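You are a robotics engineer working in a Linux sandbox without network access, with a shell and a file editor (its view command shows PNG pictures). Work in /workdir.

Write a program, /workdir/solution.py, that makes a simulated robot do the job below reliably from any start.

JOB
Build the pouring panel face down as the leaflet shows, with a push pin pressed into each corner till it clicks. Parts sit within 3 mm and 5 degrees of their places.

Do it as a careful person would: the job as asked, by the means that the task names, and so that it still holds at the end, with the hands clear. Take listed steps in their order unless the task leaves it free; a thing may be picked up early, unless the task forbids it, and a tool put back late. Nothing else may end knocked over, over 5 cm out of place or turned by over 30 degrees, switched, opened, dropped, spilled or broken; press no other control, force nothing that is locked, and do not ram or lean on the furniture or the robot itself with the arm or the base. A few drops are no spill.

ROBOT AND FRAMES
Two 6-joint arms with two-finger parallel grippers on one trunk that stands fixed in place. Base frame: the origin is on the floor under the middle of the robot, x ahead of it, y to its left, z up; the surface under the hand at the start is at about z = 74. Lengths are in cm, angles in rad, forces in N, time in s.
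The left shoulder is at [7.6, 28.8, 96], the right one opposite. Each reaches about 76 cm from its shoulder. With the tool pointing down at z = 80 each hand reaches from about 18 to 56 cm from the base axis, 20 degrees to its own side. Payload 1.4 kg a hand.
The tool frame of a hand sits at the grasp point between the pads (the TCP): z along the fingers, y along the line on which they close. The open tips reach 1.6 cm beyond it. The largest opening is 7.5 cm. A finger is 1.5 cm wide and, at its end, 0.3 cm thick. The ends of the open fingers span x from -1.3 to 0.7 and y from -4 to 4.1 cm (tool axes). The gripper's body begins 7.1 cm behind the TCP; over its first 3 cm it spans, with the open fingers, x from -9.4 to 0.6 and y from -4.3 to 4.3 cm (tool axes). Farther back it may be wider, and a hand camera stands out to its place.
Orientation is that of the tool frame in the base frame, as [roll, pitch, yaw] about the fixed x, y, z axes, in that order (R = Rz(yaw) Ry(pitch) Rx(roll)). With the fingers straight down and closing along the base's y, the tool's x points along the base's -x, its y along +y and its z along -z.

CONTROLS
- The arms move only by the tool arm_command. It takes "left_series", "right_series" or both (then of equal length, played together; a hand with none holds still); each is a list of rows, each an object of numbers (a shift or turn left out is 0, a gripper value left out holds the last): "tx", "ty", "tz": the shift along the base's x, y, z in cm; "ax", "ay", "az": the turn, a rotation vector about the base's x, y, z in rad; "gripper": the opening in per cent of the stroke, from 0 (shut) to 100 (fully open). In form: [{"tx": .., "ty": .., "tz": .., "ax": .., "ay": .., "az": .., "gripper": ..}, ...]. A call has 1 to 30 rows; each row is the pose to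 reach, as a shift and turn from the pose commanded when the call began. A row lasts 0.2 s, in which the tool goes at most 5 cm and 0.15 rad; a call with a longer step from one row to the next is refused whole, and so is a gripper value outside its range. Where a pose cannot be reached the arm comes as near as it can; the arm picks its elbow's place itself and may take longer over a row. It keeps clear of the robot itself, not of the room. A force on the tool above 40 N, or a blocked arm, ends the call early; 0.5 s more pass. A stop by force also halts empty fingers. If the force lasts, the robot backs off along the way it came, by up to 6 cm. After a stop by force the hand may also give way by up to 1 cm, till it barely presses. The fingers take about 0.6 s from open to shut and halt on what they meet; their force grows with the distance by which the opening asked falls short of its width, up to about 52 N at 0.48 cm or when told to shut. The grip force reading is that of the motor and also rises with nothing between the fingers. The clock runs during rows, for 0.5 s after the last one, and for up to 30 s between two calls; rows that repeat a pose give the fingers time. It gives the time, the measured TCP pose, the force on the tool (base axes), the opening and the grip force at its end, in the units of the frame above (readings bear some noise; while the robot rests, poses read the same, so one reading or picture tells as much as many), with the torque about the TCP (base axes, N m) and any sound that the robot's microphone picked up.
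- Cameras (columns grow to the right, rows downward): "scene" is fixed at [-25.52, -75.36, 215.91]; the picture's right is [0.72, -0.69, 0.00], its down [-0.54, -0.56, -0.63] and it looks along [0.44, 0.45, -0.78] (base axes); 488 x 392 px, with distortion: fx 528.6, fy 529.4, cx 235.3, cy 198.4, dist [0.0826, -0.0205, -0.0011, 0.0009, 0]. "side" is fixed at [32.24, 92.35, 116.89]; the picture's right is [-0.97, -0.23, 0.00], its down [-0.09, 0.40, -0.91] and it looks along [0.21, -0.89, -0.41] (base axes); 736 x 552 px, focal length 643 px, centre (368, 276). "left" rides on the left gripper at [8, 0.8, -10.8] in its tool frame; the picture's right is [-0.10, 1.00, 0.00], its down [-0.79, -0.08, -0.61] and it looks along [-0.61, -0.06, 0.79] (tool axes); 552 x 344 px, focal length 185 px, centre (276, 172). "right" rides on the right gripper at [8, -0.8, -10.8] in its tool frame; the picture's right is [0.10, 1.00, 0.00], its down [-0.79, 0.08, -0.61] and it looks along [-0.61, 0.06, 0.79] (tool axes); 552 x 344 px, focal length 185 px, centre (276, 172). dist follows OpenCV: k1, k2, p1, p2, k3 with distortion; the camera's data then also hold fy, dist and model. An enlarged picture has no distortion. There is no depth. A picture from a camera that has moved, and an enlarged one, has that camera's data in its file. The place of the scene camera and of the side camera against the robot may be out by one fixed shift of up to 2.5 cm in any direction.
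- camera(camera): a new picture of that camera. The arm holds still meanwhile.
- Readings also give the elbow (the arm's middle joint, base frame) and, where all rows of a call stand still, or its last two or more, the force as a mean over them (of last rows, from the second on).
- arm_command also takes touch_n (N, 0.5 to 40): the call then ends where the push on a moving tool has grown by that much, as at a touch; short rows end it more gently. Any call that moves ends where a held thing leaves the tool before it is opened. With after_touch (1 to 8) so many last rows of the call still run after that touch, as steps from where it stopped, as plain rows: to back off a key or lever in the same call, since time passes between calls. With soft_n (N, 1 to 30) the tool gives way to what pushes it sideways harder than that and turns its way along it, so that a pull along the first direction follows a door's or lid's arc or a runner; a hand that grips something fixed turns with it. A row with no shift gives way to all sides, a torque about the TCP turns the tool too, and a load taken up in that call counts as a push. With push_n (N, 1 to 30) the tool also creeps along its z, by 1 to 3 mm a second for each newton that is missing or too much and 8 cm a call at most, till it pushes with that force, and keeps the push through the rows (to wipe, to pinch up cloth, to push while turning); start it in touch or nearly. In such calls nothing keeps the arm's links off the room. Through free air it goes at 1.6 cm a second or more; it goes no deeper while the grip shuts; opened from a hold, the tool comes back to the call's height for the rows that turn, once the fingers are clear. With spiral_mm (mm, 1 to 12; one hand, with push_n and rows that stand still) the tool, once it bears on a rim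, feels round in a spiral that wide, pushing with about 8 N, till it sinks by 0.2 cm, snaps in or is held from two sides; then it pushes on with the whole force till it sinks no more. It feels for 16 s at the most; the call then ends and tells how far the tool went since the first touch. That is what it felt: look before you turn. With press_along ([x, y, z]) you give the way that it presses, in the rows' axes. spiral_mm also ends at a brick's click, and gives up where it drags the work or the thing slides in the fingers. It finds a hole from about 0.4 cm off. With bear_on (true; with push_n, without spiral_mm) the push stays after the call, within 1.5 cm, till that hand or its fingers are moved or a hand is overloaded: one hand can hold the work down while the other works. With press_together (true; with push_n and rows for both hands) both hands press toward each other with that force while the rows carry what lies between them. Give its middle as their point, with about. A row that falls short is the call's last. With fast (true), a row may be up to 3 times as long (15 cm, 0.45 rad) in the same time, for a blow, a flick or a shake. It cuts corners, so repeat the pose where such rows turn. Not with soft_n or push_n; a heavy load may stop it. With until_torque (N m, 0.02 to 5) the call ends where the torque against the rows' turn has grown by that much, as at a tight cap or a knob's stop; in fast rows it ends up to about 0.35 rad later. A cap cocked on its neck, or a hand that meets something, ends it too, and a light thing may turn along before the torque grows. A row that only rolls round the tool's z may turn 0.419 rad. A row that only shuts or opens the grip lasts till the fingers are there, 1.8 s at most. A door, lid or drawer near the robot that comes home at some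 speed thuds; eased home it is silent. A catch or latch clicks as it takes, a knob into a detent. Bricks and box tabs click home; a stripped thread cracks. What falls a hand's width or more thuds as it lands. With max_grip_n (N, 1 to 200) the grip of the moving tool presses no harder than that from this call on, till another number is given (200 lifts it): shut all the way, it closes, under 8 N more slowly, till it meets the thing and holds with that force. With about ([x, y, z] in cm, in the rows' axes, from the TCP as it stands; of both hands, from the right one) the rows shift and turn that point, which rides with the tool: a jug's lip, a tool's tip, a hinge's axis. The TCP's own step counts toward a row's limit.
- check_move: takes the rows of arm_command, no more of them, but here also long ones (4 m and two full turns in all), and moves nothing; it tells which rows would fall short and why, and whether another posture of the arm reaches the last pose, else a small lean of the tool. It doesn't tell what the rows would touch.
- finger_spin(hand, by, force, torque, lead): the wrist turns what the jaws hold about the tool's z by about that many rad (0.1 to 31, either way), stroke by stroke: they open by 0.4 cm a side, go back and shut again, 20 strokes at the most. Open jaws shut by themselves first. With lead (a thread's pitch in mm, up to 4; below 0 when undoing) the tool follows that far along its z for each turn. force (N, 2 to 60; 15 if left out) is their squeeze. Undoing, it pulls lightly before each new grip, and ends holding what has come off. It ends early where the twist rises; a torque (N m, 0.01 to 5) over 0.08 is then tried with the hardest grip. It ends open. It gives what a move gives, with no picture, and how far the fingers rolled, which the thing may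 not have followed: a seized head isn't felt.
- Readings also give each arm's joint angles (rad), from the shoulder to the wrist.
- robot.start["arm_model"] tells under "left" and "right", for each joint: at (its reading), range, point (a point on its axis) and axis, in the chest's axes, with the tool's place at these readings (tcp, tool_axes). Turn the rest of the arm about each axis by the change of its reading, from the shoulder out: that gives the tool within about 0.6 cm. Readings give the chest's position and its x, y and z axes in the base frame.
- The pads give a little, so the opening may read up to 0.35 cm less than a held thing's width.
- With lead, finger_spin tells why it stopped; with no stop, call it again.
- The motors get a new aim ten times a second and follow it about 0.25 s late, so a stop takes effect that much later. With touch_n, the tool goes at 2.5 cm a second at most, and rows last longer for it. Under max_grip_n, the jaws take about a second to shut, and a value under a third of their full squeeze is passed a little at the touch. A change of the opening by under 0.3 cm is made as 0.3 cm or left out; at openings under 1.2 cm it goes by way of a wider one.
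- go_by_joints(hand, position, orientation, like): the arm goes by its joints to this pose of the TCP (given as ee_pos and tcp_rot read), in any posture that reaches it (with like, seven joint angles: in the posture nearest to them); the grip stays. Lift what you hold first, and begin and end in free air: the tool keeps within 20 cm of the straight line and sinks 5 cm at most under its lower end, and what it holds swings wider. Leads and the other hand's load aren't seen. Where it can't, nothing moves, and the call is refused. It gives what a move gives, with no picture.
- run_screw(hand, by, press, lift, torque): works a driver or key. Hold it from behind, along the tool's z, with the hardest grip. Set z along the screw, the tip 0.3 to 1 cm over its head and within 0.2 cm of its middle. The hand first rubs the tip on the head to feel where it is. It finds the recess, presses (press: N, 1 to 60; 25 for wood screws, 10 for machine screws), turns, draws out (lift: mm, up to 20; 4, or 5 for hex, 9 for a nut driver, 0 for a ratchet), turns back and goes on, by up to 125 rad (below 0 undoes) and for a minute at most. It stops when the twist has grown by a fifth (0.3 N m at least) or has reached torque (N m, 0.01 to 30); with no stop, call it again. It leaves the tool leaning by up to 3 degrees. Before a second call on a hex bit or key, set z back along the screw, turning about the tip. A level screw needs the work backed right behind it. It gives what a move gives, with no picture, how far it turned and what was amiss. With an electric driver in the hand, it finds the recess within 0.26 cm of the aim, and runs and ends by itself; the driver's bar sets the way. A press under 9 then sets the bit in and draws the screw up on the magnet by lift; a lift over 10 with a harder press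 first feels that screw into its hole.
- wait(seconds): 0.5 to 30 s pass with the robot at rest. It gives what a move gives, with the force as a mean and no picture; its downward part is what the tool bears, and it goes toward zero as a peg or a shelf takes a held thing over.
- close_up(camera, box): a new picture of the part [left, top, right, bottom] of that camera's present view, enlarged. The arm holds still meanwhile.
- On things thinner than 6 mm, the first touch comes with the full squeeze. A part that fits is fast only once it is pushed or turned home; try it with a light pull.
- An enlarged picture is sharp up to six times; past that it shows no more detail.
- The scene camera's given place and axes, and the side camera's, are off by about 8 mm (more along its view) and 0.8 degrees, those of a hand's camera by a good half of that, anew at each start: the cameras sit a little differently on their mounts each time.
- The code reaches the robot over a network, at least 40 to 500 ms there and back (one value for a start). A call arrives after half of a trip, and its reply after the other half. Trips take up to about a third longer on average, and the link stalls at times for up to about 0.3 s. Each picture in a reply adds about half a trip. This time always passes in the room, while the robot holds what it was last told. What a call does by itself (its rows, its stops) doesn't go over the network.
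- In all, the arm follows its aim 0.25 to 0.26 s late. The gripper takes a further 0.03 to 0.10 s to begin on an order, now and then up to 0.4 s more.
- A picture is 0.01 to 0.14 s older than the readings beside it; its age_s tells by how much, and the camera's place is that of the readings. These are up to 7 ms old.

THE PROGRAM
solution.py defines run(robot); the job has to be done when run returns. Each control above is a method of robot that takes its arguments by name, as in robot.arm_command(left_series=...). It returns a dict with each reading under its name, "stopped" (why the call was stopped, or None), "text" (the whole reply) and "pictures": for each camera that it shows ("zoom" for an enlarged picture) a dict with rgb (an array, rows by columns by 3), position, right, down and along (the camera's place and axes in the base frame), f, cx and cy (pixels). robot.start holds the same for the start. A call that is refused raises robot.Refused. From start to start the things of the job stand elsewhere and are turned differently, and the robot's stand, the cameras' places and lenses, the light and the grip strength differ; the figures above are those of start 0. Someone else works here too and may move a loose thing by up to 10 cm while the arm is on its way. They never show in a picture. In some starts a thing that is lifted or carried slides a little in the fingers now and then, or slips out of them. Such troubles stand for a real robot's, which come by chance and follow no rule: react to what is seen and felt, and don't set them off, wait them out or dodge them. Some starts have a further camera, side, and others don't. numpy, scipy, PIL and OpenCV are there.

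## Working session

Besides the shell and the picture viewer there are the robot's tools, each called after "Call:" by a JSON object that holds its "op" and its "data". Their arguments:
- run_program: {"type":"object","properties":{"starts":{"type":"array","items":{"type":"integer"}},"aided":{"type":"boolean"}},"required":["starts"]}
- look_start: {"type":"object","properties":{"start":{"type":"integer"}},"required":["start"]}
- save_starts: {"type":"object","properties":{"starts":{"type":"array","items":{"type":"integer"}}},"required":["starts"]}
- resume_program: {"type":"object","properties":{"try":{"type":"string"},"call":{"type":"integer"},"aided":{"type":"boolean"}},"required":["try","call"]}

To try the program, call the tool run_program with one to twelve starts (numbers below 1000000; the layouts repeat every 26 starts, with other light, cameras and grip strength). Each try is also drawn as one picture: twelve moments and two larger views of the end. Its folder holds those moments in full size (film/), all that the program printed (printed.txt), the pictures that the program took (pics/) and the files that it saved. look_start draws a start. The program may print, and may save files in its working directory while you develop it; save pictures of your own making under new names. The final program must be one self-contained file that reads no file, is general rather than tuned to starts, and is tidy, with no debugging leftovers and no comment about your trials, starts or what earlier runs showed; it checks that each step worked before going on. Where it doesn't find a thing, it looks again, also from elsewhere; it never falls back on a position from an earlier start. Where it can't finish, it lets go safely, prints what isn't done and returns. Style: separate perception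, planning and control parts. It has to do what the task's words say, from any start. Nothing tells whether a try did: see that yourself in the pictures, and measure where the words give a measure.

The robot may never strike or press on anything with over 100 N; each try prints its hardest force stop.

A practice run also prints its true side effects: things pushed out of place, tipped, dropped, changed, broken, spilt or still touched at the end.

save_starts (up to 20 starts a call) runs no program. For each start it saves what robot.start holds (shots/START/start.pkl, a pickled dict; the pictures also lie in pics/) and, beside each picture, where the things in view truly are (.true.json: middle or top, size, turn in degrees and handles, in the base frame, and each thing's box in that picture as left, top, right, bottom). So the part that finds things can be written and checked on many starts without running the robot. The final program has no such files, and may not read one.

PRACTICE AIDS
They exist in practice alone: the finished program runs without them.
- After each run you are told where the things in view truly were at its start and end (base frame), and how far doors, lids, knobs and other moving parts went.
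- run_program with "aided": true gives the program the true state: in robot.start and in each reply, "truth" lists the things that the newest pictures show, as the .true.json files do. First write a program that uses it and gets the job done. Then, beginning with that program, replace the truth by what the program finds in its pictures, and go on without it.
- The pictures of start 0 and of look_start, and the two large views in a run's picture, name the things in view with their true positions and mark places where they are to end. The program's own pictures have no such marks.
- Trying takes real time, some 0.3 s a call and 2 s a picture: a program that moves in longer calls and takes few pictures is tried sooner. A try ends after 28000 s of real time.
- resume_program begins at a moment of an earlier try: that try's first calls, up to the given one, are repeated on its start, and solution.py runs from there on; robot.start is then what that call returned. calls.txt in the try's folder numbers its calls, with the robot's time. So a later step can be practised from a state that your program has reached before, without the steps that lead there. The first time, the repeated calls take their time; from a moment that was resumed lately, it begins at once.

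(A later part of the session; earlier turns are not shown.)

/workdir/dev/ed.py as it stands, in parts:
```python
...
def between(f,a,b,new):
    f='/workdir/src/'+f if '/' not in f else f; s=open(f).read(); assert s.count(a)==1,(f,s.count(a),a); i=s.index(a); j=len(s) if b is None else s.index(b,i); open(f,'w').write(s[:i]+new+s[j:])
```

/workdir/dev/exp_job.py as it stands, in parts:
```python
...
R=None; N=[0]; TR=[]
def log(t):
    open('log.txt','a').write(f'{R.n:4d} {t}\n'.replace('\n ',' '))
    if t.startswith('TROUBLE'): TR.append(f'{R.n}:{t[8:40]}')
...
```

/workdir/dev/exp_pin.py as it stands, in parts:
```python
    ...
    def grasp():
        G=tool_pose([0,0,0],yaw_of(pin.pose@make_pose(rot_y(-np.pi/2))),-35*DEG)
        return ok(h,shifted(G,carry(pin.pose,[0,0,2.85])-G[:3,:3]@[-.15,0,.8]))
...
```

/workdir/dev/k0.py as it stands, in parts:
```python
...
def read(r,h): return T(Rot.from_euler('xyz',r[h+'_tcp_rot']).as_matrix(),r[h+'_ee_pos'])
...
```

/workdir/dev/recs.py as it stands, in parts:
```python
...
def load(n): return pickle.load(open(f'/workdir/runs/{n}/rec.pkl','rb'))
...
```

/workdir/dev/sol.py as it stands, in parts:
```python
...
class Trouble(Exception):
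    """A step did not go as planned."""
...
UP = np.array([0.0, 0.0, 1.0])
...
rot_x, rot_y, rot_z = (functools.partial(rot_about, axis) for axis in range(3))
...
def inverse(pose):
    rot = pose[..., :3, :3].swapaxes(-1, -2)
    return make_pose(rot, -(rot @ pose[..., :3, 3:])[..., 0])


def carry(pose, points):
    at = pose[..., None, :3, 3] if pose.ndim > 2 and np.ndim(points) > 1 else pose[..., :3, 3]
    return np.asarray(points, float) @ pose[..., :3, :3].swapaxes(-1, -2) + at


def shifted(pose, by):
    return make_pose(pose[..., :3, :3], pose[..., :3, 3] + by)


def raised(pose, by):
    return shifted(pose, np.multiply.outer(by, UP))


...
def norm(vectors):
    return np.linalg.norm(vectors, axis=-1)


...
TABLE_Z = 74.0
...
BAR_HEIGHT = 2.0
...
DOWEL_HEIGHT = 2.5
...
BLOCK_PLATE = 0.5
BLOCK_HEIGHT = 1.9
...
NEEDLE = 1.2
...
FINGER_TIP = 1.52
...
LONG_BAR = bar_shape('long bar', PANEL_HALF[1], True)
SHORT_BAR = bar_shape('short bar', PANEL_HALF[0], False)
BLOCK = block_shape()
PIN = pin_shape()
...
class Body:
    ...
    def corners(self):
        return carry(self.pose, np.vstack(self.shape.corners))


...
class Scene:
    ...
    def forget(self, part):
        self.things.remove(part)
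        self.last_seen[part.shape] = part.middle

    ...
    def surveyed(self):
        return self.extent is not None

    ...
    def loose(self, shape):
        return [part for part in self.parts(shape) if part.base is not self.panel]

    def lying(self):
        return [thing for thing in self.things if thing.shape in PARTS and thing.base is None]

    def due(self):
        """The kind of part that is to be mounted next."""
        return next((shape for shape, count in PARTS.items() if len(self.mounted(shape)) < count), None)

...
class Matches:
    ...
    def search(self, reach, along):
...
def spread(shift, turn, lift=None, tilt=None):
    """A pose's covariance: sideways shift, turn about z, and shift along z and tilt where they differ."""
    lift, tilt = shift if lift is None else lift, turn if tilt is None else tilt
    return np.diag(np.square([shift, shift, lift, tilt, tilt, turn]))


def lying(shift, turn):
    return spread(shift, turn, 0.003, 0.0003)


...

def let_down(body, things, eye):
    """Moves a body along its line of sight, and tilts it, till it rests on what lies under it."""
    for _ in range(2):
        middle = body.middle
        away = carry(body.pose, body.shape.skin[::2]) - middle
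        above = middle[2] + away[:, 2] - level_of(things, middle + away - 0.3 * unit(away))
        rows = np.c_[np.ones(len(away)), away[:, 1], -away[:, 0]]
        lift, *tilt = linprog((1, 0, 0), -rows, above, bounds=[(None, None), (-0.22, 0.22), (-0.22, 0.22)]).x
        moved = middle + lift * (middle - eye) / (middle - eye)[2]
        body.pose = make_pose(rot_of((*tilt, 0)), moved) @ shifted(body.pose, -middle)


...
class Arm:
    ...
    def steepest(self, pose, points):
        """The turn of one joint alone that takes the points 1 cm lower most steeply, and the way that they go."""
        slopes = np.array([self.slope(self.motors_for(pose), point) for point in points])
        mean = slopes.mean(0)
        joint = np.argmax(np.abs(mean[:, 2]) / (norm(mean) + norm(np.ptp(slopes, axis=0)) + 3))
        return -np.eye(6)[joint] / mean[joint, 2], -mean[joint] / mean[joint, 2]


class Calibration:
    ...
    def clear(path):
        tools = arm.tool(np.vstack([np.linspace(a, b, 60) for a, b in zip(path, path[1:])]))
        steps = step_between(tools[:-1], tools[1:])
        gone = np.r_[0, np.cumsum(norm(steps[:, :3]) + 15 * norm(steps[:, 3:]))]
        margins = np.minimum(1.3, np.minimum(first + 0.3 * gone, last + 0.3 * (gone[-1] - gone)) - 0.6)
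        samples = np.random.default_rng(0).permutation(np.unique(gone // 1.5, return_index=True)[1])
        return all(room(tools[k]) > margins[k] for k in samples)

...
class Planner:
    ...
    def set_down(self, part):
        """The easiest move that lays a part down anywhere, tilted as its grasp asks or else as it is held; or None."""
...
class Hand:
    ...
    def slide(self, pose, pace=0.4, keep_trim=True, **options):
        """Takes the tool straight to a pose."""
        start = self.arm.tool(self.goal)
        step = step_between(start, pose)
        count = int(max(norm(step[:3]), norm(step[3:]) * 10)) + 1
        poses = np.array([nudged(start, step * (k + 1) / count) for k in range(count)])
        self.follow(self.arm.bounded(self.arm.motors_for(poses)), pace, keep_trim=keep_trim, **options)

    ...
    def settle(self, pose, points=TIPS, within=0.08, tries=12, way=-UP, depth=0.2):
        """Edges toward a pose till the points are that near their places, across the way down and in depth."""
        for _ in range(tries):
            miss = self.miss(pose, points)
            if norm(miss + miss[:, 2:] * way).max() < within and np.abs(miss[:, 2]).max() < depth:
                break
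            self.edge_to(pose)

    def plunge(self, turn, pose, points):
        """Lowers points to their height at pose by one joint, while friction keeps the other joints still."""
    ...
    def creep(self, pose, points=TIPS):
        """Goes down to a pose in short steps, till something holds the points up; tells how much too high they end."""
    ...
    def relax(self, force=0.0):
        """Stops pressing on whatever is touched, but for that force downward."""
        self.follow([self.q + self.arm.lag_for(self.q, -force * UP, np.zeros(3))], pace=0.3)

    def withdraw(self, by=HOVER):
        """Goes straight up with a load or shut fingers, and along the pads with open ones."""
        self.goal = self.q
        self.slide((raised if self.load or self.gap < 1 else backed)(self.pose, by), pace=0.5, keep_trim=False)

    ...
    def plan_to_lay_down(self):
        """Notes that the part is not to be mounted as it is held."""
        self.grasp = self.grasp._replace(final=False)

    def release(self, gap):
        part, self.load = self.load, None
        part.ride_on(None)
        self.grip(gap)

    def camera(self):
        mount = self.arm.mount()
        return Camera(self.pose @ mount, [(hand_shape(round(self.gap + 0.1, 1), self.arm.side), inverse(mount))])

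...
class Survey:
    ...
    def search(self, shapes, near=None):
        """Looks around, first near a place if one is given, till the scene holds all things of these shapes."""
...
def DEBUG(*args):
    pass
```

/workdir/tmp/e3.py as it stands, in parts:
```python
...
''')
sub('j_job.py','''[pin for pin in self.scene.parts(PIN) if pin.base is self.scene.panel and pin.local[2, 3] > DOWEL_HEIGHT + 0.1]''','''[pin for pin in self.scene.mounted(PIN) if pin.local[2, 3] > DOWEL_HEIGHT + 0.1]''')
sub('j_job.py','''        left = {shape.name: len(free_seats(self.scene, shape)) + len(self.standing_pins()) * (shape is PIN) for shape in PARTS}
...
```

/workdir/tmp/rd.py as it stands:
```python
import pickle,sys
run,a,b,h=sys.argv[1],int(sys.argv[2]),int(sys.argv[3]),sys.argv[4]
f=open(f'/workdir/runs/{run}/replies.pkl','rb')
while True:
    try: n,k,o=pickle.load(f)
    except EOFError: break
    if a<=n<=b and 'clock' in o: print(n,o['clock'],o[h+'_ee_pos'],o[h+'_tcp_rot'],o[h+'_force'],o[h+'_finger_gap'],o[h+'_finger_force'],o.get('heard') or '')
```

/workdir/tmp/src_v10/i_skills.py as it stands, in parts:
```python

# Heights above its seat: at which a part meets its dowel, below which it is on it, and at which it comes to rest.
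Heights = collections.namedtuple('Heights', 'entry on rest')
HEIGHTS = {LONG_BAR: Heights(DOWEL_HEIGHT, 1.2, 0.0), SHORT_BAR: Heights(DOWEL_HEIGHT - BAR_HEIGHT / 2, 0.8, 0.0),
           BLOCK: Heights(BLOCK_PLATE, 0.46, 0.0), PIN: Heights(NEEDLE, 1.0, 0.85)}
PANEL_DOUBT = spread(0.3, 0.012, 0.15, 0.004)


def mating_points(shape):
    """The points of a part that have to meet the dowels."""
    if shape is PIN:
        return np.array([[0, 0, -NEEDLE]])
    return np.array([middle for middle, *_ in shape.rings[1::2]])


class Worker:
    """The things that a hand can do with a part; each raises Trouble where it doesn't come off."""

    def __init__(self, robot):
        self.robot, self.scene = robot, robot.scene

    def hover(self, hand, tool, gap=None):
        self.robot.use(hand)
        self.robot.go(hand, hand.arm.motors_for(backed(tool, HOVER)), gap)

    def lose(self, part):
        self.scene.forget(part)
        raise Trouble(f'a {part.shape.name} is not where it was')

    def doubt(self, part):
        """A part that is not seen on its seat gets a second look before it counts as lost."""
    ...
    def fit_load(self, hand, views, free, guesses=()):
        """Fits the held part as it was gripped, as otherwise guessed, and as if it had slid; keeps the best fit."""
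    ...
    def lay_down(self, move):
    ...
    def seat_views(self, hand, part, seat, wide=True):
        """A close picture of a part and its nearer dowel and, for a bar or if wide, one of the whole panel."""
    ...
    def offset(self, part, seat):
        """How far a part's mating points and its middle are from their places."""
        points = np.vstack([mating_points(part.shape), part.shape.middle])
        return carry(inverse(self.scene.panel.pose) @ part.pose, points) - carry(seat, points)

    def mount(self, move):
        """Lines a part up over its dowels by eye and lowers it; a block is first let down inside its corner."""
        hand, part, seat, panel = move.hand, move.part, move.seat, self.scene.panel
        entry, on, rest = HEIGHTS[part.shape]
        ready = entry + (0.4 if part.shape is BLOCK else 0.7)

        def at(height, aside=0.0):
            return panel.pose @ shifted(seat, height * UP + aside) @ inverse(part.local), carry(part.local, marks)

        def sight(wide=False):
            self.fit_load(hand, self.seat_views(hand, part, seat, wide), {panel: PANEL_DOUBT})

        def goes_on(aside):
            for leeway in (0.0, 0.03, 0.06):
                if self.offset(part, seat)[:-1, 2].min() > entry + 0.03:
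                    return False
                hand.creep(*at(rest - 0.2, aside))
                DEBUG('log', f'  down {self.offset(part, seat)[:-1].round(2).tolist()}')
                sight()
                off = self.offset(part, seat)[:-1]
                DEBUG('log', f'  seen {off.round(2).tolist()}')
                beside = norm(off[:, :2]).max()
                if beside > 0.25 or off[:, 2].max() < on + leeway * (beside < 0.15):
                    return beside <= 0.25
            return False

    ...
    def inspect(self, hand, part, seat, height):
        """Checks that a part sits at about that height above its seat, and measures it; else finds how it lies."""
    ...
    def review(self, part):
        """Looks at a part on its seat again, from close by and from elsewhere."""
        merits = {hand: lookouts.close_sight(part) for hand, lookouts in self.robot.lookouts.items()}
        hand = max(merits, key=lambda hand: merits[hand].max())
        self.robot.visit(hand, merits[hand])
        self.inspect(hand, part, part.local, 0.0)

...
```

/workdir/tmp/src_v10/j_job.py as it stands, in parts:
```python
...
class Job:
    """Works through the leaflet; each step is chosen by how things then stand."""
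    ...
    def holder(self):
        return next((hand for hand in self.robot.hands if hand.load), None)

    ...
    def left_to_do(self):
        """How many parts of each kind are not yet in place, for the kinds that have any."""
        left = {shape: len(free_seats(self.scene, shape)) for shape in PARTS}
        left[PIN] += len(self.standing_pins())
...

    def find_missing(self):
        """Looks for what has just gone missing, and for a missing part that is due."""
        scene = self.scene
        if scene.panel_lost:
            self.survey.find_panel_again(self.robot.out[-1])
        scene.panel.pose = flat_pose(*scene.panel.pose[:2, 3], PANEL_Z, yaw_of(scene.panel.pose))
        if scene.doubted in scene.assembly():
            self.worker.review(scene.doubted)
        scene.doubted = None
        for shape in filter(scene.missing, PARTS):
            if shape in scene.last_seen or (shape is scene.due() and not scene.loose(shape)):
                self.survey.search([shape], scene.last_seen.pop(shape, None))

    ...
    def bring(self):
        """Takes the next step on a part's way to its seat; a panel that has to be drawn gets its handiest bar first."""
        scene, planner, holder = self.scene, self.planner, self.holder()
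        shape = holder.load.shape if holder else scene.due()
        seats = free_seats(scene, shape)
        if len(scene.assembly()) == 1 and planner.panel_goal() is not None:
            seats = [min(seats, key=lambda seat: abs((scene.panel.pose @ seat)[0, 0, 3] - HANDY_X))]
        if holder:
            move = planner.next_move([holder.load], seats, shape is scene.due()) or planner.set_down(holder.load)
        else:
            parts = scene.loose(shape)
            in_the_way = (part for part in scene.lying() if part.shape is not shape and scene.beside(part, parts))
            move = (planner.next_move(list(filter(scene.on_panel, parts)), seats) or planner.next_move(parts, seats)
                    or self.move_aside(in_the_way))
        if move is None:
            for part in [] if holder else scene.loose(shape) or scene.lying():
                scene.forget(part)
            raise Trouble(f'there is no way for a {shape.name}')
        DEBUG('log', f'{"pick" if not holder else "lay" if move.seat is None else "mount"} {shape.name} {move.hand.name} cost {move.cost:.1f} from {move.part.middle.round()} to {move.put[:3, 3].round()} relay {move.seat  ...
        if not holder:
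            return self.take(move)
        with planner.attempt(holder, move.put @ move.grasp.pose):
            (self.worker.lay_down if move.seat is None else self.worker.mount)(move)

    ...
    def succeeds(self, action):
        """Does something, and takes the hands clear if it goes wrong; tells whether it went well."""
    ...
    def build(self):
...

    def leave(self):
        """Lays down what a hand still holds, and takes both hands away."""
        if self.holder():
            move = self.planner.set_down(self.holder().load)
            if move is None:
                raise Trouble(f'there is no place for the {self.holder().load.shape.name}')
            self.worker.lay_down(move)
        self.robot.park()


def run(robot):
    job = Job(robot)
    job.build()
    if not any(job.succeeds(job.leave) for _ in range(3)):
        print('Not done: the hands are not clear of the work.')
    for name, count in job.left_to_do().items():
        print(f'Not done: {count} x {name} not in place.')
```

View /workdir/tmp/p.png

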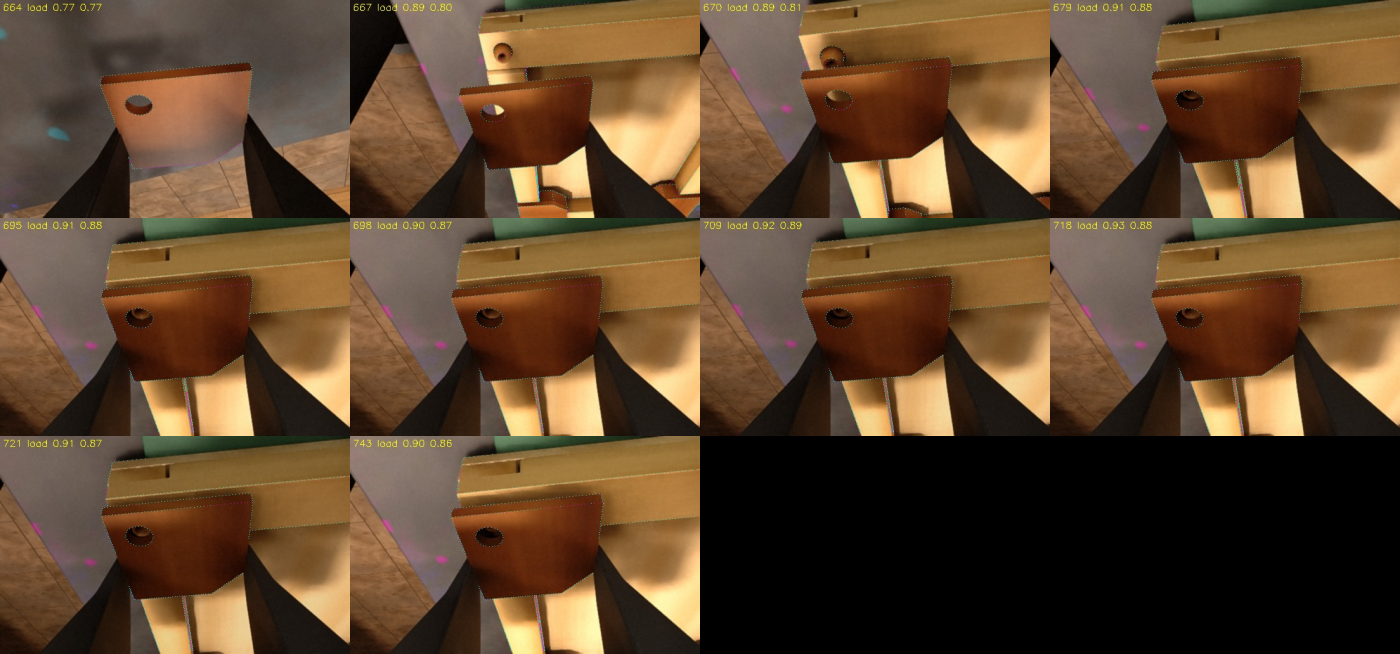

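```bash
cd /workdir; cat > solution.py <<'E'
def run(robot):
    r = robot.camera(camera='left')
    for t in r['truth']:
        if 'block' in str(t.get('name', t)) or 'panel' in str(t.get('name', t)): print(t)
E
python3 tmp/rd.py 051_start178 680 720 left; sed -n 115,260p src/b_shapes.py
```

```text
680 921.9 [40.44, 16.25, 78.75] [3.135, 0.262, 1.541] [3.4, -2.0, -1.5] 5.49 53.8 
681 922.9 [40.43, 16.26, 78.74] [3.129, 0.266, 1.541] [2.9, -1.6, -0.6] 5.49 54.1 
682 924.0 [40.41, 16.25, 78.74] [3.129, 0.265, 1.543] [0.9, -0.5, -1.4] 5.49 53.8 
683 925.0 [40.41, 16.23, 78.87] [3.136, 0.264, 1.557] [0.0, -0.3, 0.1] 5.49 53.4 
684 926.1 [40.41, 16.18, 78.9] [3.136, 0.265, 1.553] [-0.2, -0.6, -1.2] 5.49 54.2 
685 927.2 [40.4, 16.15, 78.91] [3.136, 0.265, 1.553] [-0.7, 0.9, -0.7] 5.49 53.9 
686 928.2 [40.43, 16.08, 78.89] [3.135, 0.267, 1.548] [2.1, -0.1, -0.2] 5.49 54.1 
687 929.1 [40.36, 16.03, 78.87] [3.136, 0.267, 1.548] [-3.0, 0.1, 0.1] 5.49 53.8 
688 930.1 [40.33, 16.01, 78.75] [3.138, 0.265, 1.55] [-2.8, 2.7, 0.4] 5.49 53.5 
689 930.9 [40.36, 16.02, 78.63] [3.138, 0.265, 1.548] [-0.8, 0.0, 1.4] 5.49 53.7 
690 931.8 [40.4, 16.01, 78.54] [3.14, 0.265, 1.55] [-1.0, 0.3, 3.0] 5.49 53.4 
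691 932.7 [40.4, 16.0, 78.52] [3.141, 0.264, 1.55] [0.0, 0.1, 3.9] 5.49 53.9 
692 933.5 [40.39, 15.98, 78.45] [-3.136, 0.262, 1.551] [-2.4, 1.4, 5.1] 5.49 53.8 
693 934.6 [40.39, 15.97, 78.43] [-3.136, 0.262, 1.551] [-1.2, 1.4, 7.5] 5.49 53.7 
694 935.7 [40.42, 15.98, 78.41] [-3.138, 0.262, 1.55] [-0.2, 1.0, 10.8] 5.49 54.3 
696 937.8 [40.46, 16.01, 78.55] [-3.14, 0.262, 1.554] [0.3, -0.2, -0.4] 5.49 54.1 
697 939.0 [40.41, 15.99, 78.59] [3.135, 0.265, 1.55] [3.5, -0.9, 0.5] 5.49 53.8 
699 940.8 [40.42, 16.04, 78.62] [3.13, 0.269, 1.55] [3.9, -0.9, -1.0] 5.49 54.2 
700 941.8 [40.42, 16.05, 78.65] [3.13, 0.269, 1.55] [3.5, -1.3, -1.7] 5.49 53.0 
701 942.7 [40.38, 16.02, 78.64] [3.131, 0.269, 1.55] [-0.2, 2.0, -0.8] 5.49 54.0 
702 943.6 [40.38, 16.04, 78.64] [3.133, 0.269, 1.55] [-0.8, 0.1, 0.1] 5.49 54.2 
703 944.4 [40.36, 15.97, 78.55] [3.133, 0.267, 1.548] [-3.5, 2.1, 3.4] 5.49 53.6 
704 945.3 [40.39, 16.05, 78.54] [3.136, 0.267, 1.55] [-4.2, 1.8, 3.1] 5.49 54.1 
705 946.2 [40.35, 15.98, 78.5] [3.136, 0.267, 1.548] [-1.5, 0.3, 4.9] 5.49 54.2 
706 947.4 [40.43, 16.06, 78.61] [3.135, 0.267, 1.55] [0.9, 0.6, -2.1] 5.49 53.8 
707 948.7 [40.42, 16.03, 78.6] [3.135, 0.267, 1.55] [0.8, 0.2, -1.7] 5.49 54.1 
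708 949.8 [40.46, 16.09, 78.72] [3.131, 0.267, 1.55] [2.8, -1.8, -2.5] 5.49 53.3 
710 951.5 [40.42, 16.1, 78.73] [3.133, 0.272, 1.551] [2.8, -0.4, -1.1] 5.49 53.7 
711 952.4 [40.37, 16.01, 78.67] [3.133, 0.27, 1.55] [1.0, -0.9, 0.0] 5.49 53.6 
712 953.4 [40.39, 16.05, 78.67] [3.133, 0.27, 1.55] [1.7, -0.9, -0.1] 5.49 53.9 
713 954.2 [40.39, 16.07, 78.63] [3.133, 0.271, 1.551] [-0.5, 0.3, 1.4] 5.49 54.4 
714 955.1 [40.42, 16.07, 78.54] [3.133, 0.269, 1.551] [-0.7, -0.2, 3.0] 5.49 53.9 
715 955.9 [40.43, 16.11, 78.51] [3.135, 0.269, 1.551] [-1.8, -0.1, 3.9] 5.49 53.9 
716 957.0 [40.46, 16.16, 78.48] [3.137, 0.272, 1.553] [-2.7, 0.4, 6.3] 5.49 53.9 
717 958.0 [40.44, 16.08, 78.47] [3.134, 0.27, 1.552] [-2.1, 0.1, 8.6] 5.49 53.8 
719 960.0 [40.45, 16.06, 78.61] [3.135, 0.27, 1.555] [1.1, 0.2, 0.1] 5.49 54.1 
720 961.3 [40.39, 15.97, 78.59] [3.133, 0.272, 1.551] [3.6, -0.1, 0.3] 5.49 53.2 
TABLE_Z = 74.0
MAT_THICK = 0.3
PANEL_HALF = np.array([10.15, 12.7])
PANEL_THICK = 0.6
PANEL_Z = TABLE_Z + MAT_THICK + PANEL_THICK
BAR_HALF_WIDTH = 1.2
BAR_HEIGHT = 2.0
DOWELS = (PANEL_HALF - BAR_HALF_WIDTH) * [(1, 1), (-1, 1), (-1, -1), (1, -1)]
DOWEL_RADIUS = 0.49
DOWEL_HEIGHT = 2.5
HOLE_RADIUS = 0.54
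BLOCK_HALF = 2.8
BLOCK_PLATE = 0.5
BLOCK_HEIGHT = 1.9
BLOCK_HOLE = np.array([-1.6, -1.6, BLOCK_HEIGHT])
NEEDLE = 1.2
PIN_HEIGHT = 3.09
PIN_RADIUS = 1.29
PIN_HEAD = np.array([0, 0, 2.82])
PIN_WIDTH = 2.0
PIN_SLOPE = 5.4 * DEG
LEAFLET_HALF = 21
LEAFLET_NEAREST = 16    # behind the panel's middle
LEAFLET_TOP = (15.2, 26.4)
FINGER_TIP = 1.52
FULL_GAP = 7.5


def panel_shape():
    """Origin: the middle of the upper face; y runs along the long sides."""
    shape = Shape('panel')
    shape.box(-PANEL_HALF[0], PANEL_HALF[0], -PANEL_HALF[1], PANEL_HALF[1], -PANEL_THICK, 0, WOOD)
    for x, y in DOWELS:
        shape.turned(x, y, [(DOWEL_RADIUS, 0), (DOWEL_RADIUS, DOWEL_HEIGHT - 0.2), (0.36, DOWEL_HEIGHT)], DOWEL)
        shape.ring(x, y, 0, DOWEL_RADIUS)
        shape.ring(x, y, DOWEL_HEIGHT, 0.26, hole=True)
    return shape


def mat_shape():
    shape = Shape('mat')
    shape.box(-13, 13, -15.5, 15.5, 0, MAT_THICK, MAT)
    return shape


def bar_shape(name, half, lap_below):
    """Origin: the middle of the underside; x runs along the bar."""
    shape = Shape(name)
    w, shoulder = BAR_HALF_WIDTH, half - 2 * BAR_HALF_WIDTH
    low, high = (0, BAR_HEIGHT / 2) if lap_below else (BAR_HEIGHT / 2, BAR_HEIGHT)
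    shape.box(-half, half, -w, w, low, high, WOOD)
    shape.box(-shoulder, shoulder, -w, w, BAR_HEIGHT - high, BAR_HEIGHT - low, WOOD)
    for x in (w - half, half - w):
        shape.ring(x, 0, high, HOLE_RADIUS, hole=True)
        shape.ring(x, 0, low, HOLE_RADIUS, hole=True)
    return shape


def block_shape():
    """Origin: under the middle of the plate, level with the foot's sole; the hole lies toward -x, -y."""
    shape = Shape('corner block')
    h, cut, inner = BLOCK_HALF, 1.2, -0.35
    shape.prism([(-h, -h), (h, -h), (h, cut), (cut, h), (-h, h)], BLOCK_HEIGHT - BLOCK_PLATE, BLOCK_HEIGHT, CHERRY)
    shape.prism([(inner, inner), (h, inner), (h, cut), (cut, h), (inner, h)], 0, BLOCK_HEIGHT - BLOCK_PLATE, CHERRY)
    shape.ring(*BLOCK_HOLE, HOLE_RADIUS, hole=True)
    shape.ring(*BLOCK_HOLE[:2], BLOCK_HEIGHT - BLOCK_PLATE, HOLE_RADIUS, hole=True)
    return shape


def pin_shape():
    """Origin: the root of the needle; z runs from there to the head."""
    shape = Shape('push pin')
    shape.turned(0, 0, [(PIN_RADIUS, 0), (PIN_RADIUS, 0.16), (1.21, 0.34), (0.75, 0.75)], BLUE)
    shape.turned(0, 0, [(0.75, 0.75), (0.65, 2.4)], BLUE)
    shape.turned(0, 0, [(0.65, 2.4), (1.01, 2.65), (1.01, 2.99), (0.89, PIN_HEIGHT)], BLUE)
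    shape.turned(0, 0, [(0.09, -NEEDLE), (0.09, 0)], STEEL)
    for radius, z in ((PIN_RADIUS, 0), (PIN_RADIUS, 0.16), (1.01, 2.65), (1.01, 2.99), (0.89, PIN_HEIGHT)):
        shape.ring(0, 0, z, radius)
    return shape


def rack_shape():
    shape = Shape('rack')
    shape.box(-11, 11, -1.8, 1.8, 0, 1.6, WOOD)
    return shape


def leaflet_shape():
    """Origin: the middle of the front foot; the board leans back along x."""
    shape = Shape('leaflet')
    corners = [(x, y, z) for x, z in ((0, 0), LEAFLET_TOP, (18.5, 0)) for y in (-LEAFLET_HALF, LEAFLET_HALF)]
    shape.solid(corners, CARD)
    board = np.array(corners)[[0, 1, 3, 2]]
    shape.lines += zip(board, np.roll(board, 1, 0))
    return shape


def block_of(name, *limits):
    shape = Shape(name)
    shape.box(*limits, HAND)
    return shape


def stand_shape():
    """The robot's own stand and the feet of its arms, with the room that it keeps around them; in the base frame."""
    shape = Shape('stand')
    profile = (-20, 70), (17.5, 70), (17.5, 85), (15, 90), (-20, 90)
    shape.solid([(x, y, z) for x, z in profile for y in (-45, 45)], HAND)
    for y in (-29, 29):
        shape.turned(7, y, [(7, 90), (7, 101)], HAND)
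    return shape


@functools.lru_cache(maxsize=None)
def hand_shape(gap, side):
    """The gripper and its camera in the tool frame; side is -1 for the left hand and 1 for the right."""
    shape = Shape('hand')
    tip = [(0.73, FINGER_TIP, 0.25), (-0.45, FINGER_TIP, 0.25), (0.73, -1.3, 0.65), (-3.1, -1.3, 0.65)]
    root = tip[2:] + [(0.73, -5.4, 2.4), (-9.2, -5.5, 2.4), (0.73, -7, 2.4), (-9.2, -7, 2.4)]
    for outward, outline in itertools.product((-1, 1), (tip, root)):
        shape.solid([(x, outward * (gap / 2 + y), z) for x, z, thick in outline for y in (0, thick)], HAND)
    shape.solid(list(itertools.product((-9.4, 0.7), (-4.3, 4.3), (-9.2, -6.4))), HAND)
    shape.solid(list(itertools.product((-7.3, -1.5), (-2.9, 2.9), (-14.3, -9.2))), HAND)
    shape.solid(list(itertools.product((7.7, 10.3), np.array([-1.4, 1.4]) - 0.8 * side, (-13.6, -10.9))), HAND)
    return shape


PANEL = panel_shape()
MAT_SHAPE = mat_shape()
LONG_BAR = bar_shape('long bar', PANEL_HALF[1], True)
SHORT_BAR = bar_shape('short bar', PANEL_HALF[0], False)
BLOCK = block_shape()
PIN = pin_shape()
RACK = rack_shape()
LEAFLET = leaflet_shape()
STAND = stand_shape()
BARS = (LONG_BAR, SHORT_BAR)
PARTS = {LONG_BAR: 2, SHORT_BAR: 2, BLOCK: 4, PIN: 4}


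def lying_pin(x, y, level, yaw):
    """A pin on its side with its middle over x, y and its head toward yaw."""
    middle = flat_pose(x, y, level + PIN_RADIUS - 1.5 * PIN_SLOPE, yaw)
    return middle @ make_pose(rot_y(np.pi / 2 + PIN_SLOPE)) @ make_pose(at=(0, 0, -1.5))
```

Call:
{"op": "resume_program", "data": {"try": "051_start178", "call": 695, "aided": true}}

```text
start 178: the program ran to its end; ended at 936 s after 1 calls; force stops 0; side effects: pp long1 is still touched; pp corner0 is still touched; picture: runs/052_start178/film.png
truly, at the start (base frame, cm): long bar middle [63.5, 29.9, 75.0], turned 177.0 degrees; short bar middle [46.3, -12.4, 75.0], turned 169.0 degrees; long bar middle [43.1, 43.8, 75.0], turned -84.0 degrees; short bar middle [48.2, -20.9, 75.0], turned -1.0 degrees; corner block middle [51.8, 54.6, 74.9], turned -104.0 degrees; corner block middle [56.3, 45.6, 74.9], turned -172.0 degrees; corner block middle [74.7, -24.9, 74.9], turned -143.0 degrees; corner block middle [46.3, -29.4, 74.9], turned -89.0 degrees; blue push pin middle [52.8, -39.0, 75.2], turned -56.0 degrees; blue push pin middle [36.4, -27.2, 75.2], turned 146.0 degrees; blue push pin middle [67.5, -9.8, 75.2], turned -125.0 degrees; blue push pin middle [41.3, -39.4, 75.2], turned 173.0 degrees; birch panel middle [52.0, 7.0, 75.9], turned -90.0 degrees
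truly, at the end (base frame, cm): long bar middle [56.7, 7.0, 75.9], turned 90.0 degrees; short bar middle [47.8, -4.6, 75.9], turned -180.0 degrees; long bar middle [38.7, 6.9, 75.9], turned 90.0 degrees; short bar middle [47.7, 18.5, 75.9], turned 0.0 degrees; corner block middle [40.3, 16.7, 76.8], turned 90.0 degrees; corner block middle [55.1, 16.9, 76.4], turned 1.0 degrees; corner block middle [55.2, -3.0, 76.5], turned -89.0 degrees; corner block middle [40.4, -3.1, 76.5], turned -180.0 degrees; blue push pin middle [52.8, -39.0, 75.2], turned -56.0 degrees; blue push pin middle [36.4, -27.2, 75.2], turned 146.0 degrees; blue push pin middle [41.2, -14.6, 75.2], turned -157.0 degrees; blue push pin middle [41.3, -39.4, 75.2], turned 173.0 degrees; birch panel middle [47.8, 6.9, 75.9], turned -90.0 degrees
{'name': 'corner block', 'centre': [40.3, 16.7, 76.8], 'size': [5.6, 5.6, 1.9], 'yaw': 90.0, 'tilt': 1, 'foot_top_z': [75.8, 77.8]}
{'name': 'corner block', 'centre': [55.1, 16.9, 76.4], 'size': [5.6, 5.6, 1.9], 'yaw': 1.0, 'tilt': 0, 'foot_top_z': [75.5, 77.4]}
{'name': 'corner block', 'centre': [55.2, -3.0, 76.5], 'size': [5.6, 5.6, 1.9], 'yaw': -89.0, 'tilt': 0, 'foot_top_z': [75.5, 77.4]}
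{'name': 'corner block', 'centre': [40.4, -3.0, 76.5], 'size': [5.6, 5.6, 1.9], 'yaw': -180.0, 'tilt': 0, 'foot_top_z': [75.5, 77.4]}
{'name': 'birch panel', 'centre': [47.8, 6.9, 75.9], 'size': [25.4, 20.3, 3.1], 'yaw': -90.0, 'tilt': 0, 'foot_top_z': [74.3, 77.4]}
```

```bash
cd /workdir; cat dev/ed.py dev/build.py; cat dev/exp_drop.py; sed -n 260,411p src/b_shapes.py
```

```text
def sub(f,a,b):
    f='/workdir/src/'+f if '/' not in f else f; s=open(f).read(); assert s.count(a)==1,(f,s.count(a),a); open(f,'w').write(s.replace(a,b))
def between(f,a,b,new):
    f='/workdir/src/'+f if '/' not in f else f; s=open(f).read(); assert s.count(a)==1,(f,s.count(a),a); i=s.index(a); j=len(s) if b is None else s.index(b,i); open(f,'w').write(s[:i]+new+s[j:])
import glob,sys,re
src=''.join(open(f).read() for f in sorted(glob.glob('/workdir/src/*.py')))
open('/workdir/dev/sol.py','w').write(src+'\n\ndef DEBUG(*args):\n    pass\n')
if len(sys.argv)>1:
    if sys.argv[1]=='final': open('/workdir/solution.py','w').write(re.sub(r'(?m)^ *DEBUG\(.*\n','',src))
    else: open('/workdir/solution.py','w').write(f'import os; os.environ["OMP_NUM_THREADS"]=os.environ["OPENBLAS_NUM_THREADS"]="1"\nimport sys; sys.path.insert(0,"/workdir/dev")\nfrom {sys.argv[1]} import run\n')
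"""the job, with parts let go on purpose over the panel"""
import exp_job as E
from xp import *
E.MAXTR=16
mount=Worker.mount; DONE=set(); RNG=[]
def dropping(s,move):
    hand,part,sc=move.hand,move.part,s.scene
    if not RNG: RNG.append(np.random.default_rng(int(E.R.start['pictures'][hand.name]['rgb'].sum())))
    rng=RNG[0]; key=len(sc.assembly())
    if key in DONE or rng.random()>{PIN:0.3,BLOCK:0.6}.get(part.shape,0.6): DONE.add(key); return mount(s,move)
    DONE.add(key)
    for _ in range(200):
        at=sc.panel.pose[:3,3]+np.r_[rng.uniform(-7,10),rng.uniform(-15,15),rng.uniform(6,9)]
        P=make_pose(rot_of(rng.normal(0,(.2,.2,.6)))@(move.put if rng.random()<.5 else part.pose)[:3,:3],at)@make_pose(at=-np.mean(part.shape.bounds,0))
        tool=P@inverse(part.local); q=hand.arm.motors_for(tool)
        if np.isfinite(strain(hand.arm,q)) and sc.clearance(carry(tool,outline(hand,7.5)),part)>1.5 and route(sc,hand,q): break
    else: return mount(s,move)
    s.robot.go(hand,q); E.log(f'DROP {part.shape.name} at {(part.middle-sc.panel.pose[:3,3]).round(1)}')
    hand.release(min(move.grasp.opening+1,7.5)); sc.forget(part); hand.withdraw()
    IMS.clear(); side(E.R,part.middle*(1,1,0)+(0,0,75),17,'scene',f'{E.R.n} drop'); os.makedirs('v',exist_ok=True); cv2.imwrite(f'v/{E.R.n:04d}_d.jpg',IMS.pop())
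import os
Worker.mount=dropping
run=E.run

def rested(shape, rot):
    """The pose in which a shape, so turned, touches level ground with its middle over the origin."""
    x, y, _ = rot @ shape.middle
    return make_pose(rot, (-x, -y, -(np.vstack(shape.corners) @ rot[2]).min()))


class Body:
    """A shape at a pose."""

    def __init__(self, shape, pose=np.eye(4)):
        self.shape = shape
        self.base = None    # the body or hand that this one rides on
        self.pose = pose

    @property
    def pose(self):
        return self.local if self.base is None else self.base.pose @ self.local

    @pose.setter
    def pose(self, pose):
        self.local = pose if self.base is None else inverse(self.base.pose) @ pose

    def ride_on(self, base):
        pose = self.pose
        self.base = base
        self.pose = pose

    @property
    def middle(self):
        return carry(self.pose, self.shape.middle)

    def cast(self, eye, rays, shrink=0.0):
        pose = self.pose
        rot = pose[:3, :3]
        first, material, normal = self.shape.cast((eye - pose[:3, 3]) @ rot, rays @ rot, shrink)
        return first, material, normal @ rot.T

    def clearance(self, points, within):
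        """How near the points come to the body, or within if none comes that near."""
        pose = self.pose
        local = (points - pose[:3, 3]) @ pose[:3, :3]
        low, high = self.shape.bounds
        local = local[((local > low - within) & (local < high + within)).all(1)]
        return min(within, self.shape.distance(local).min()) if len(local) else within

    def corners(self):
        return carry(self.pose, np.vstack(self.shape.corners))


def cast_all(bodies, eye, rays, shrink=0.0):
    first = np.full(len(rays), np.inf)
    material = np.full(len(rays), TABLE)
    normal = np.tile(UP, (len(rays), 1))
    for body in bodies:
        reach, stuff, face = body.cast(eye, rays, shrink)
        nearer = reach < first
        first[nearer], material[nearer], normal[nearer] = reach[nearer], stuff[nearer], face[nearer]
    return first, material, normal


def level_of(bodies, places):
    """The height of the uppermost body at each place, or of the table."""
    eye = np.r_[np.mean(places, 0)[:2], 1e4]
    rays = np.c_[places[:, :2], np.full(len(places), TABLE_Z)] - eye
    return 1e4 + np.minimum(cast_all(bodies, eye, rays)[0], 1) * rays[:, 2]


class Scene:
    """What is known to stand where."""

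    def __init__(self):
        self.things = []
        self.guards = []                # spaces to keep out of
        self.panel = self.mat = None
        self.panel_lost = False
        self.doubted = None             # a part on the panel that wants a second look
        self.extent = None              # points that are surely on the table
        self.last_seen = {}             # by shape: where a part went missing

    def forget(self, part):
        self.things.remove(part)
        self.last_seen[part.shape] = part.middle

    def without(self, *bodies):
        return [thing for thing in self.things if thing not in bodies]

    def parts(self, shape):
        return [thing for thing in self.things if thing.shape is shape]

    def missing(self, shape):
        return len(self.parts(shape)) < PARTS.get(shape, 1)

    def surveyed(self):
        return self.extent is not None

    def mounted(self, shape):
        return [part for part in self.parts(shape) if part.base is self.panel]

    def loose(self, shape):
        return [part for part in self.parts(shape) if part.base is not self.panel]

    def lying(self):
        return [thing for thing in self.things if thing.shape in PARTS and thing.base is None]

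    def due(self):
        """The kind of part that is to be mounted next."""
        return next((shape for shape, count in PARTS.items() if len(self.mounted(shape)) < count), None)

    def on_panel(self, part):
        """Whether any of a part is over the panel or right beside it."""
        points = carry(inverse(self.panel.pose) @ part.pose, part.shape.skin)
        return np.all(np.abs(points[:, :2]) < PANEL_HALF + 0.5, axis=1).any()

    @staticmethod
    def beside(part, others):
        return any(other.clearance(carry(part.pose, part.shape.skin), 4.0) < 4.0 for other in others)

    def assembly(self):
        return [self.panel] + [thing for thing in self.things if thing.base is self.panel]

    def clearance(self, points, *ignored):
        """How near the points come to anything, up to 2 cm; the leaflet is given a wider berth."""
        gaps = [points[:, 2].min() - TABLE_Z]
        for body in self.guards + self.without(*ignored):
            berth = 1.0 if body.shape is LEAFLET else 0.0
            gaps.append(body.clearance(points, 2 + berth) - berth)
        return min(gaps)

    def room(self, points, *ignored):
        """How near the points come to a thing other than the table and the mat, up to 2 cm."""
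        return min(thing.clearance(points, 2.0) for thing in self.without(self.mat, *ignored))


class Relief:
    """The height of whatever is uppermost, as a map of the table."""

    STEP = 0.4
    PLACES = level_map(np.arange(10, 94, STEP), np.arange(-70, 82, STEP), TABLE_Z)

    def __init__(self, bodies):
        self.heights = np.float32(level_of(bodies, self.PLACES.reshape(-1, 3)).reshape(self.PLACES.shape[:2]))

    @classmethod
    def cells(cls, points):
        index = np.round((points - cls.PLACES[0, 0])[..., :2] / cls.STEP).astype(int)
        return tuple(np.moveaxis(np.clip(index, 0, np.subtract(cls.PLACES.shape[:2], 1)), -1, 0))

    def around(self, within, extreme=cv2.dilate):
        """The map of the greatest height, or with erode the least, that near to each place."""
        width = 2 * round(within / self.STEP) + 1
        return extreme(self.heights, cv2.getStructuringElement(cv2.MORPH_ELLIPSE, (width, width)))
```

```bash
cd /workdir; cat > tmp/refac.py <<'E'
import re
s=open('/workdir/src/i_skills.py').read()
def method(name):
    i=s.index(f'    def {name}(self'); m=re.search(r'\n\n(?=    def |\Z)',s[i:]); j=i+m.start() if m else len(s.rstrip('\n'))
    return s[i:j]+'\n'
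M={n:method(n) for n in 'hover lose doubt check_panel check_assembly measure_panel confirm fit_load check_load close_on draw_panel pick rake lay_down seat_views offset mount inspect review press'.split()}
head='''

# Heights above its seat: at which a part meets its dowel, below which it is on it, and at which it comes to rest.
Heights = collections.namedtuple('Heights', 'entry on rest')
HEIGHTS = {LONG_BAR: Heights(DOWEL_HEIGHT, 1.2, 0.0), SHORT_BAR: Heights(DOWEL_HEIGHT - BAR_HEIGHT / 2, 0.8, 0.0),
           BLOCK: Heights(BLOCK_PLATE, 0.35, 0.0), PIN: Heights(NEEDLE, 1.0, 0.85)}
PANEL_DOUBT = spread(0.3, 0.012, 0.15, 0.004)


def mating_points(shape):
    """The points of a part that have to meet the dowels."""
    if shape is PIN:
        return np.array([[0, 0, -NEEDLE]])
    return np.array([middle for middle, *_ in shape.rings[1::2]])


def misfit(part, panel, seat):
    """How far a part's mating points are from their places, in the panel's frame."""
    points = mating_points(part.shape)
    return carry(inverse(panel.pose) @ part.pose, points) - carry(seat, points)


class Inspector:
    """Looks at the work through the hand that does it; each check raises Trouble where things are amiss."""

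    def __init__(self, robot):
        self.robot, self.scene = robot, robot.scene

'''
insp='\n'.join(M[n] for n in 'lose doubt check_panel check_assembly measure_panel confirm fit_load check_load seat_views inspect review'.split())
insp=insp.replace('self.offset(part, seat)[:-1]','misfit(part, panel, seat)')
seating='''

class Seating:
    """Brings the part in a hand down onto its dowels. Heights and shifts aside count from the part's seat."""

    def __init__(self, inspector, hand, seat):
        self.inspector, self.hand, self.seat = inspector, hand, seat
        self.part, self.panel = hand.load, inspector.scene.panel
        self.entry, self.on, self.rest = HEIGHTS[self.part.shape]

    def at(self, height, aside=0.0):
        """The tool pose that holds the part there, and the part's mating points in the tool frame."""
        pose = self.panel.pose @ shifted(self.seat, height * UP + aside)
        return pose @ inverse(self.part.local), carry(self.part.local, mating_points(self.part.shape))

    def misfit(self):
        return misfit(self.part, self.panel, self.seat)

    def sight(self, wide=False):
        views = self.inspector.seat_views(self.hand, self.part, self.seat, wide)
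        self.inspector.fit_load(self.hand, views, {self.panel: PANEL_DOUBT})
        DEBUG('log', f'  seen {self.misfit().round(2).tolist()}')

    def line_up(self, height, aside):
        self.hand.slide(self.at(height, aside)[0])
        self.hand.settle(*self.at(height, aside), within=0.2, tries=3, depth=0.25)
        self.sight()

    def goes_on(self, aside):
        """Lowers the part further, if its dowels have let it pass; tells whether it is then seen to be on them."""
        for leeway in (0.0, 0.03, 0.06):
            if self.misfit()[:, 2].min() > self.entry + 0.03:
                return False
            self.hand.creep(*self.at(self.rest - 0.2, aside))
            DEBUG('log', f'  down {self.misfit().round(2).tolist()}')
            self.sight()
            off = self.misfit()
            beside = norm(off[:, :2]).max()
            if beside > 0.25 or off[:, 2].max() < self.on + leeway * (beside < 0.15):
                return beside <= 0.25
        return False

    def plunge_on(self):
        """A bar or a pin is lined up by eye and let down, a little elsewhere each time; tells whether it went on."""
        hand, ready, drift = self.hand, self.entry + 0.7, np.zeros(3)
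        for attempt in range(5):
            aside = 0.1 * rot_z(2.4 * attempt)[0] * (attempt > 1) - drift
            self.line_up(ready, aside)
            turn, way = hand.arm.steepest(*self.at(self.entry))
            lead = (0.3 * UP + 0.3 * way) @ self.panel.pose[:3, :3]
            hand.creep(*self.at(self.entry + 0.3, aside - lead))
            hand.settle(*self.at(self.entry + 0.3, aside - lead), way=way)
            DEBUG('log', f'  entry {(self.misfit() + lead).round(2).tolist()} joint {np.abs(turn).argmax()} way {way.round(2)} aside {aside.round(2)}')
            hand.plunge(turn, *self.at(self.entry - 0.3))
            DEBUG('log', f'  plunged {self.misfit().round(2).tolist()}')
            if self.goes_on(aside):
                return True
            off = self.misfit()
            drift = np.clip(drift + 0.5 * off.mean(0) * (1, 1, 0), -0.2, 0.2)
            hand.withdraw(max(ready - off[:, 2].min(), 0.4))
        return False

    def slip_in(self):
        """A block's foot is let down inside its corner and drawn against both bars, which guide it onto the dowel.

        Tells whether the foot got in. A finger may come to rest on a bar, so the block need not go all the way down.
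        """
        hand, ready, outward = self.hand, self.entry + 0.4, np.sign(self.seat[:3, 3]) * (1, 1, 0)
        for inset in (0.3, 0.5, 0.7):
            self.line_up(BLOCK_HEIGHT, -inset * outward)
            hand.creep(*self.at(ready, -inset * outward))
            self.line_up(ready, -0.1 * outward)
            DEBUG('log', f'  entry {self.misfit().round(2).tolist()} tips {(self.misfit()[0, 2] + self.panel.pose[2, 3] + BAR_HEIGHT - carry(hand.pose, [(x, 0, FINGER_TIP) for x in (0.73, -0.45)])[:, 2].min()):.2f} out {outward}')
            if self.misfit()[0, 2] < ready + 0.35:
                break
            hand.withdraw(1.0)
        else:
            return False
        for height in (self.entry + 0.2, 0.2, 0.1):
            hand.settle(*self.at(height, 0.2 * outward), within=0.12, tries=4)
            DEBUG('log', f'  down {self.misfit().round(2).tolist()} {hand.reply[hand.name + "_force"]}')
            self.sight()
            if self.misfit()[0, 2] < self.on:
                break
        return True


class Worker:
    """The things that a hand can do with a part; each raises Trouble where it doesn't come off."""

    def __init__(self, robot):
        self.robot, self.scene = robot, robot.scene
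        self.inspector = Inspector(robot)

'''
M['mount']='''    def mount(self, move):
        hand, part = move.hand, move.part
        seating = Seating(self.inspector, hand, move.seat)
        self.hover(hand, seating.at(0)[0])
        seating.sight(wide=True)
        if not (seating.slip_in() if part.shape is BLOCK else seating.plunge_on()):
            hand.plan_to_lay_down()
            raise Trouble(f'the {part.shape.name} does not go on its dowel')
        hand.relax(2.0)
        hand.release(move.grasp.opening)
        hand.withdraw()
        self.inspector.inspect(hand, part, move.seat, seating.rest)
'''
M['let_down']='''    def let_down(self, hand):
        """Lowers the load right where it is till it rests on something, and lets go; it has to be found anew."""
        part = hand.load
        hand.withdraw(0.5)
        hand.creep(raised(hand.pose, TABLE_Z - part.corners()[:, 2].min()))
        hand.relax()
        hand.release(hand.grasp.opening)
        self.scene.forget(part)
        hand.withdraw()
'''
work='\n'.join(M[n] for n in 'hover close_on draw_panel pick rake lay_down let_down mount press'.split())
for n in 'measure_panel confirm check_load inspect'.split(): work=work.replace(f'self.{n}(',f'self.inspector.{n}(')
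open('/workdir/src/i_skills.py','w').write(head+insp+seating+work)
E
python3 tmp/refac.py; cat > tmp/e.py <<'E'
import sys; sys.path.insert(0,'/workdir/dev'); from ed import *
sub('j_job.py','self.worker.review(','self.worker.inspector.review(')
sub('j_job.py','''        if move is None:
            for part in [] if holder else scene.loose(shape) or scene.lying():
                scene.forget(part)
''','''        if move is None:
            if holder:
                return self.worker.let_down(holder)
            for part in scene.loose(shape) or scene.lying():
                scene.forget(part)
''')
between('j_job.py','    def leave(self):',None,'''    def lay_down(self):
        move = self.planner.set_down(self.holder().load)
        if move is None:
            raise Trouble(f'there is no place for the {self.holder().load.shape.name}')
        self.worker.lay_down(move)

    def leave(self):
        """Puts down what a hand still holds, and takes both hands away; tells whether they are clear."""
        for action in [self.lay_down] * 2 + [lambda: self.worker.let_down(self.holder())] * 2:
            if self.holder():
                self.succeeds(action)
        return any(self.succeeds(self.robot.park) for _ in range(3))


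def run(robot):
    job = Job(robot)
    job.build()
    if not job.leave():
        print('Not done: the hands are not clear of the work.')
    for name, count in job.left_to_do().items():
        print(f'Not done: {count} x {name} not in place.')
''')
sub('/workdir/dev/exp_job.py','job.succeeds(job.leave)','job.leave()')
E
python3 tmp/e.py; cat > dev/exp_blk.py <<'E'
"""the job up to the last block; blocks are gripped deeper or shallower on purpose, and seen a little off"""
import exp_job as E
from xp import *
RNG=[]
def rng(hand):
    if not RNG: RNG.append(np.random.default_rng(int(E.R.start['pictures'][hand.name]['rgb'].sum())))
    return RNG[0]
close_on=Worker.close_on
def deeper(s,move,take):
    if move.part.shape is BLOCK and move.grasp.final and move.grasp.tilt is None:
        d=rng(move.hand).choice([0,0.2,0.4]); E.log(f'  deeper {d}'); take=raised(take,-d)
    close_on(s,move,take)
Worker.close_on=deeper
init=Seating.__init__
def biased(s,inspector,hand,seat):
    if hand.load.shape is BLOCK:
        b=np.r_[rng(hand).choice([0,1])*rng(hand).uniform(-.15,.15,2),0]; E.log(f'  bias {b.round(2)}'); seat=shifted(seat,b)
    init(s,inspector,hand,seat)
Seating.__init__=biased
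step=Job.step
def until(s):
    if s.scene.surveyed() and s.scene.due() is PIN and not s.scene.doubted: raise KeyboardInterrupt
    step(s)
Job.step=until
run=E.run
E
python3 dev/build.py exp_blk; grep -n "offset" src/*.py; python3 -c "
import sys; sys.path.insert(0,'dev'); import exp_blk"
```

```text
src/b_shapes.py:10:        self.solids = []     # (face normals, face offsets, material, middle, radius)
src/b_shapes.py:70:        for normals, offsets, stuff, middle, radius in self.solids:
src/b_shapes.py:76:            reach = (offsets - shrink - normals @ eye) / slope
src/b_shapes.py:87:        return np.min([(points @ normals.T - offsets).max(1) for normals, offsets, *_ in self.solids], axis=0)
src/c_fit.py:123:        offset = np.maximum(1.2, 0.04 * view.focal / depth[keep])[:, None] * across
src/c_fit.py:125:            cast_all(scene, eye, view.rays(pixels[keep] + sign * offset)) for sign in (-1, 1))
src/c_fit.py:138:        self.offsets = self.weights = np.zeros((0, self.CHOICES))
src/c_fit.py:161:        self.offsets = np.clip(np.take_along_axis(fine, best, 1), -reach, reach)
src/c_fit.py:213:        miss = self.offsets - (self.rows @ step)[:, None]
src/c_fit.py:230:        for name in ('offsets', 'weights', 'trust', 'owner', 'holes'):
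src/c_fit.py:234:        miss = self.offsets - (self.rows @ step)[:, None]
src/c_fit.py:249:                                       self.rows.T @ (like * self.offsets).sum(1) - self.prior @ self.moved)
```

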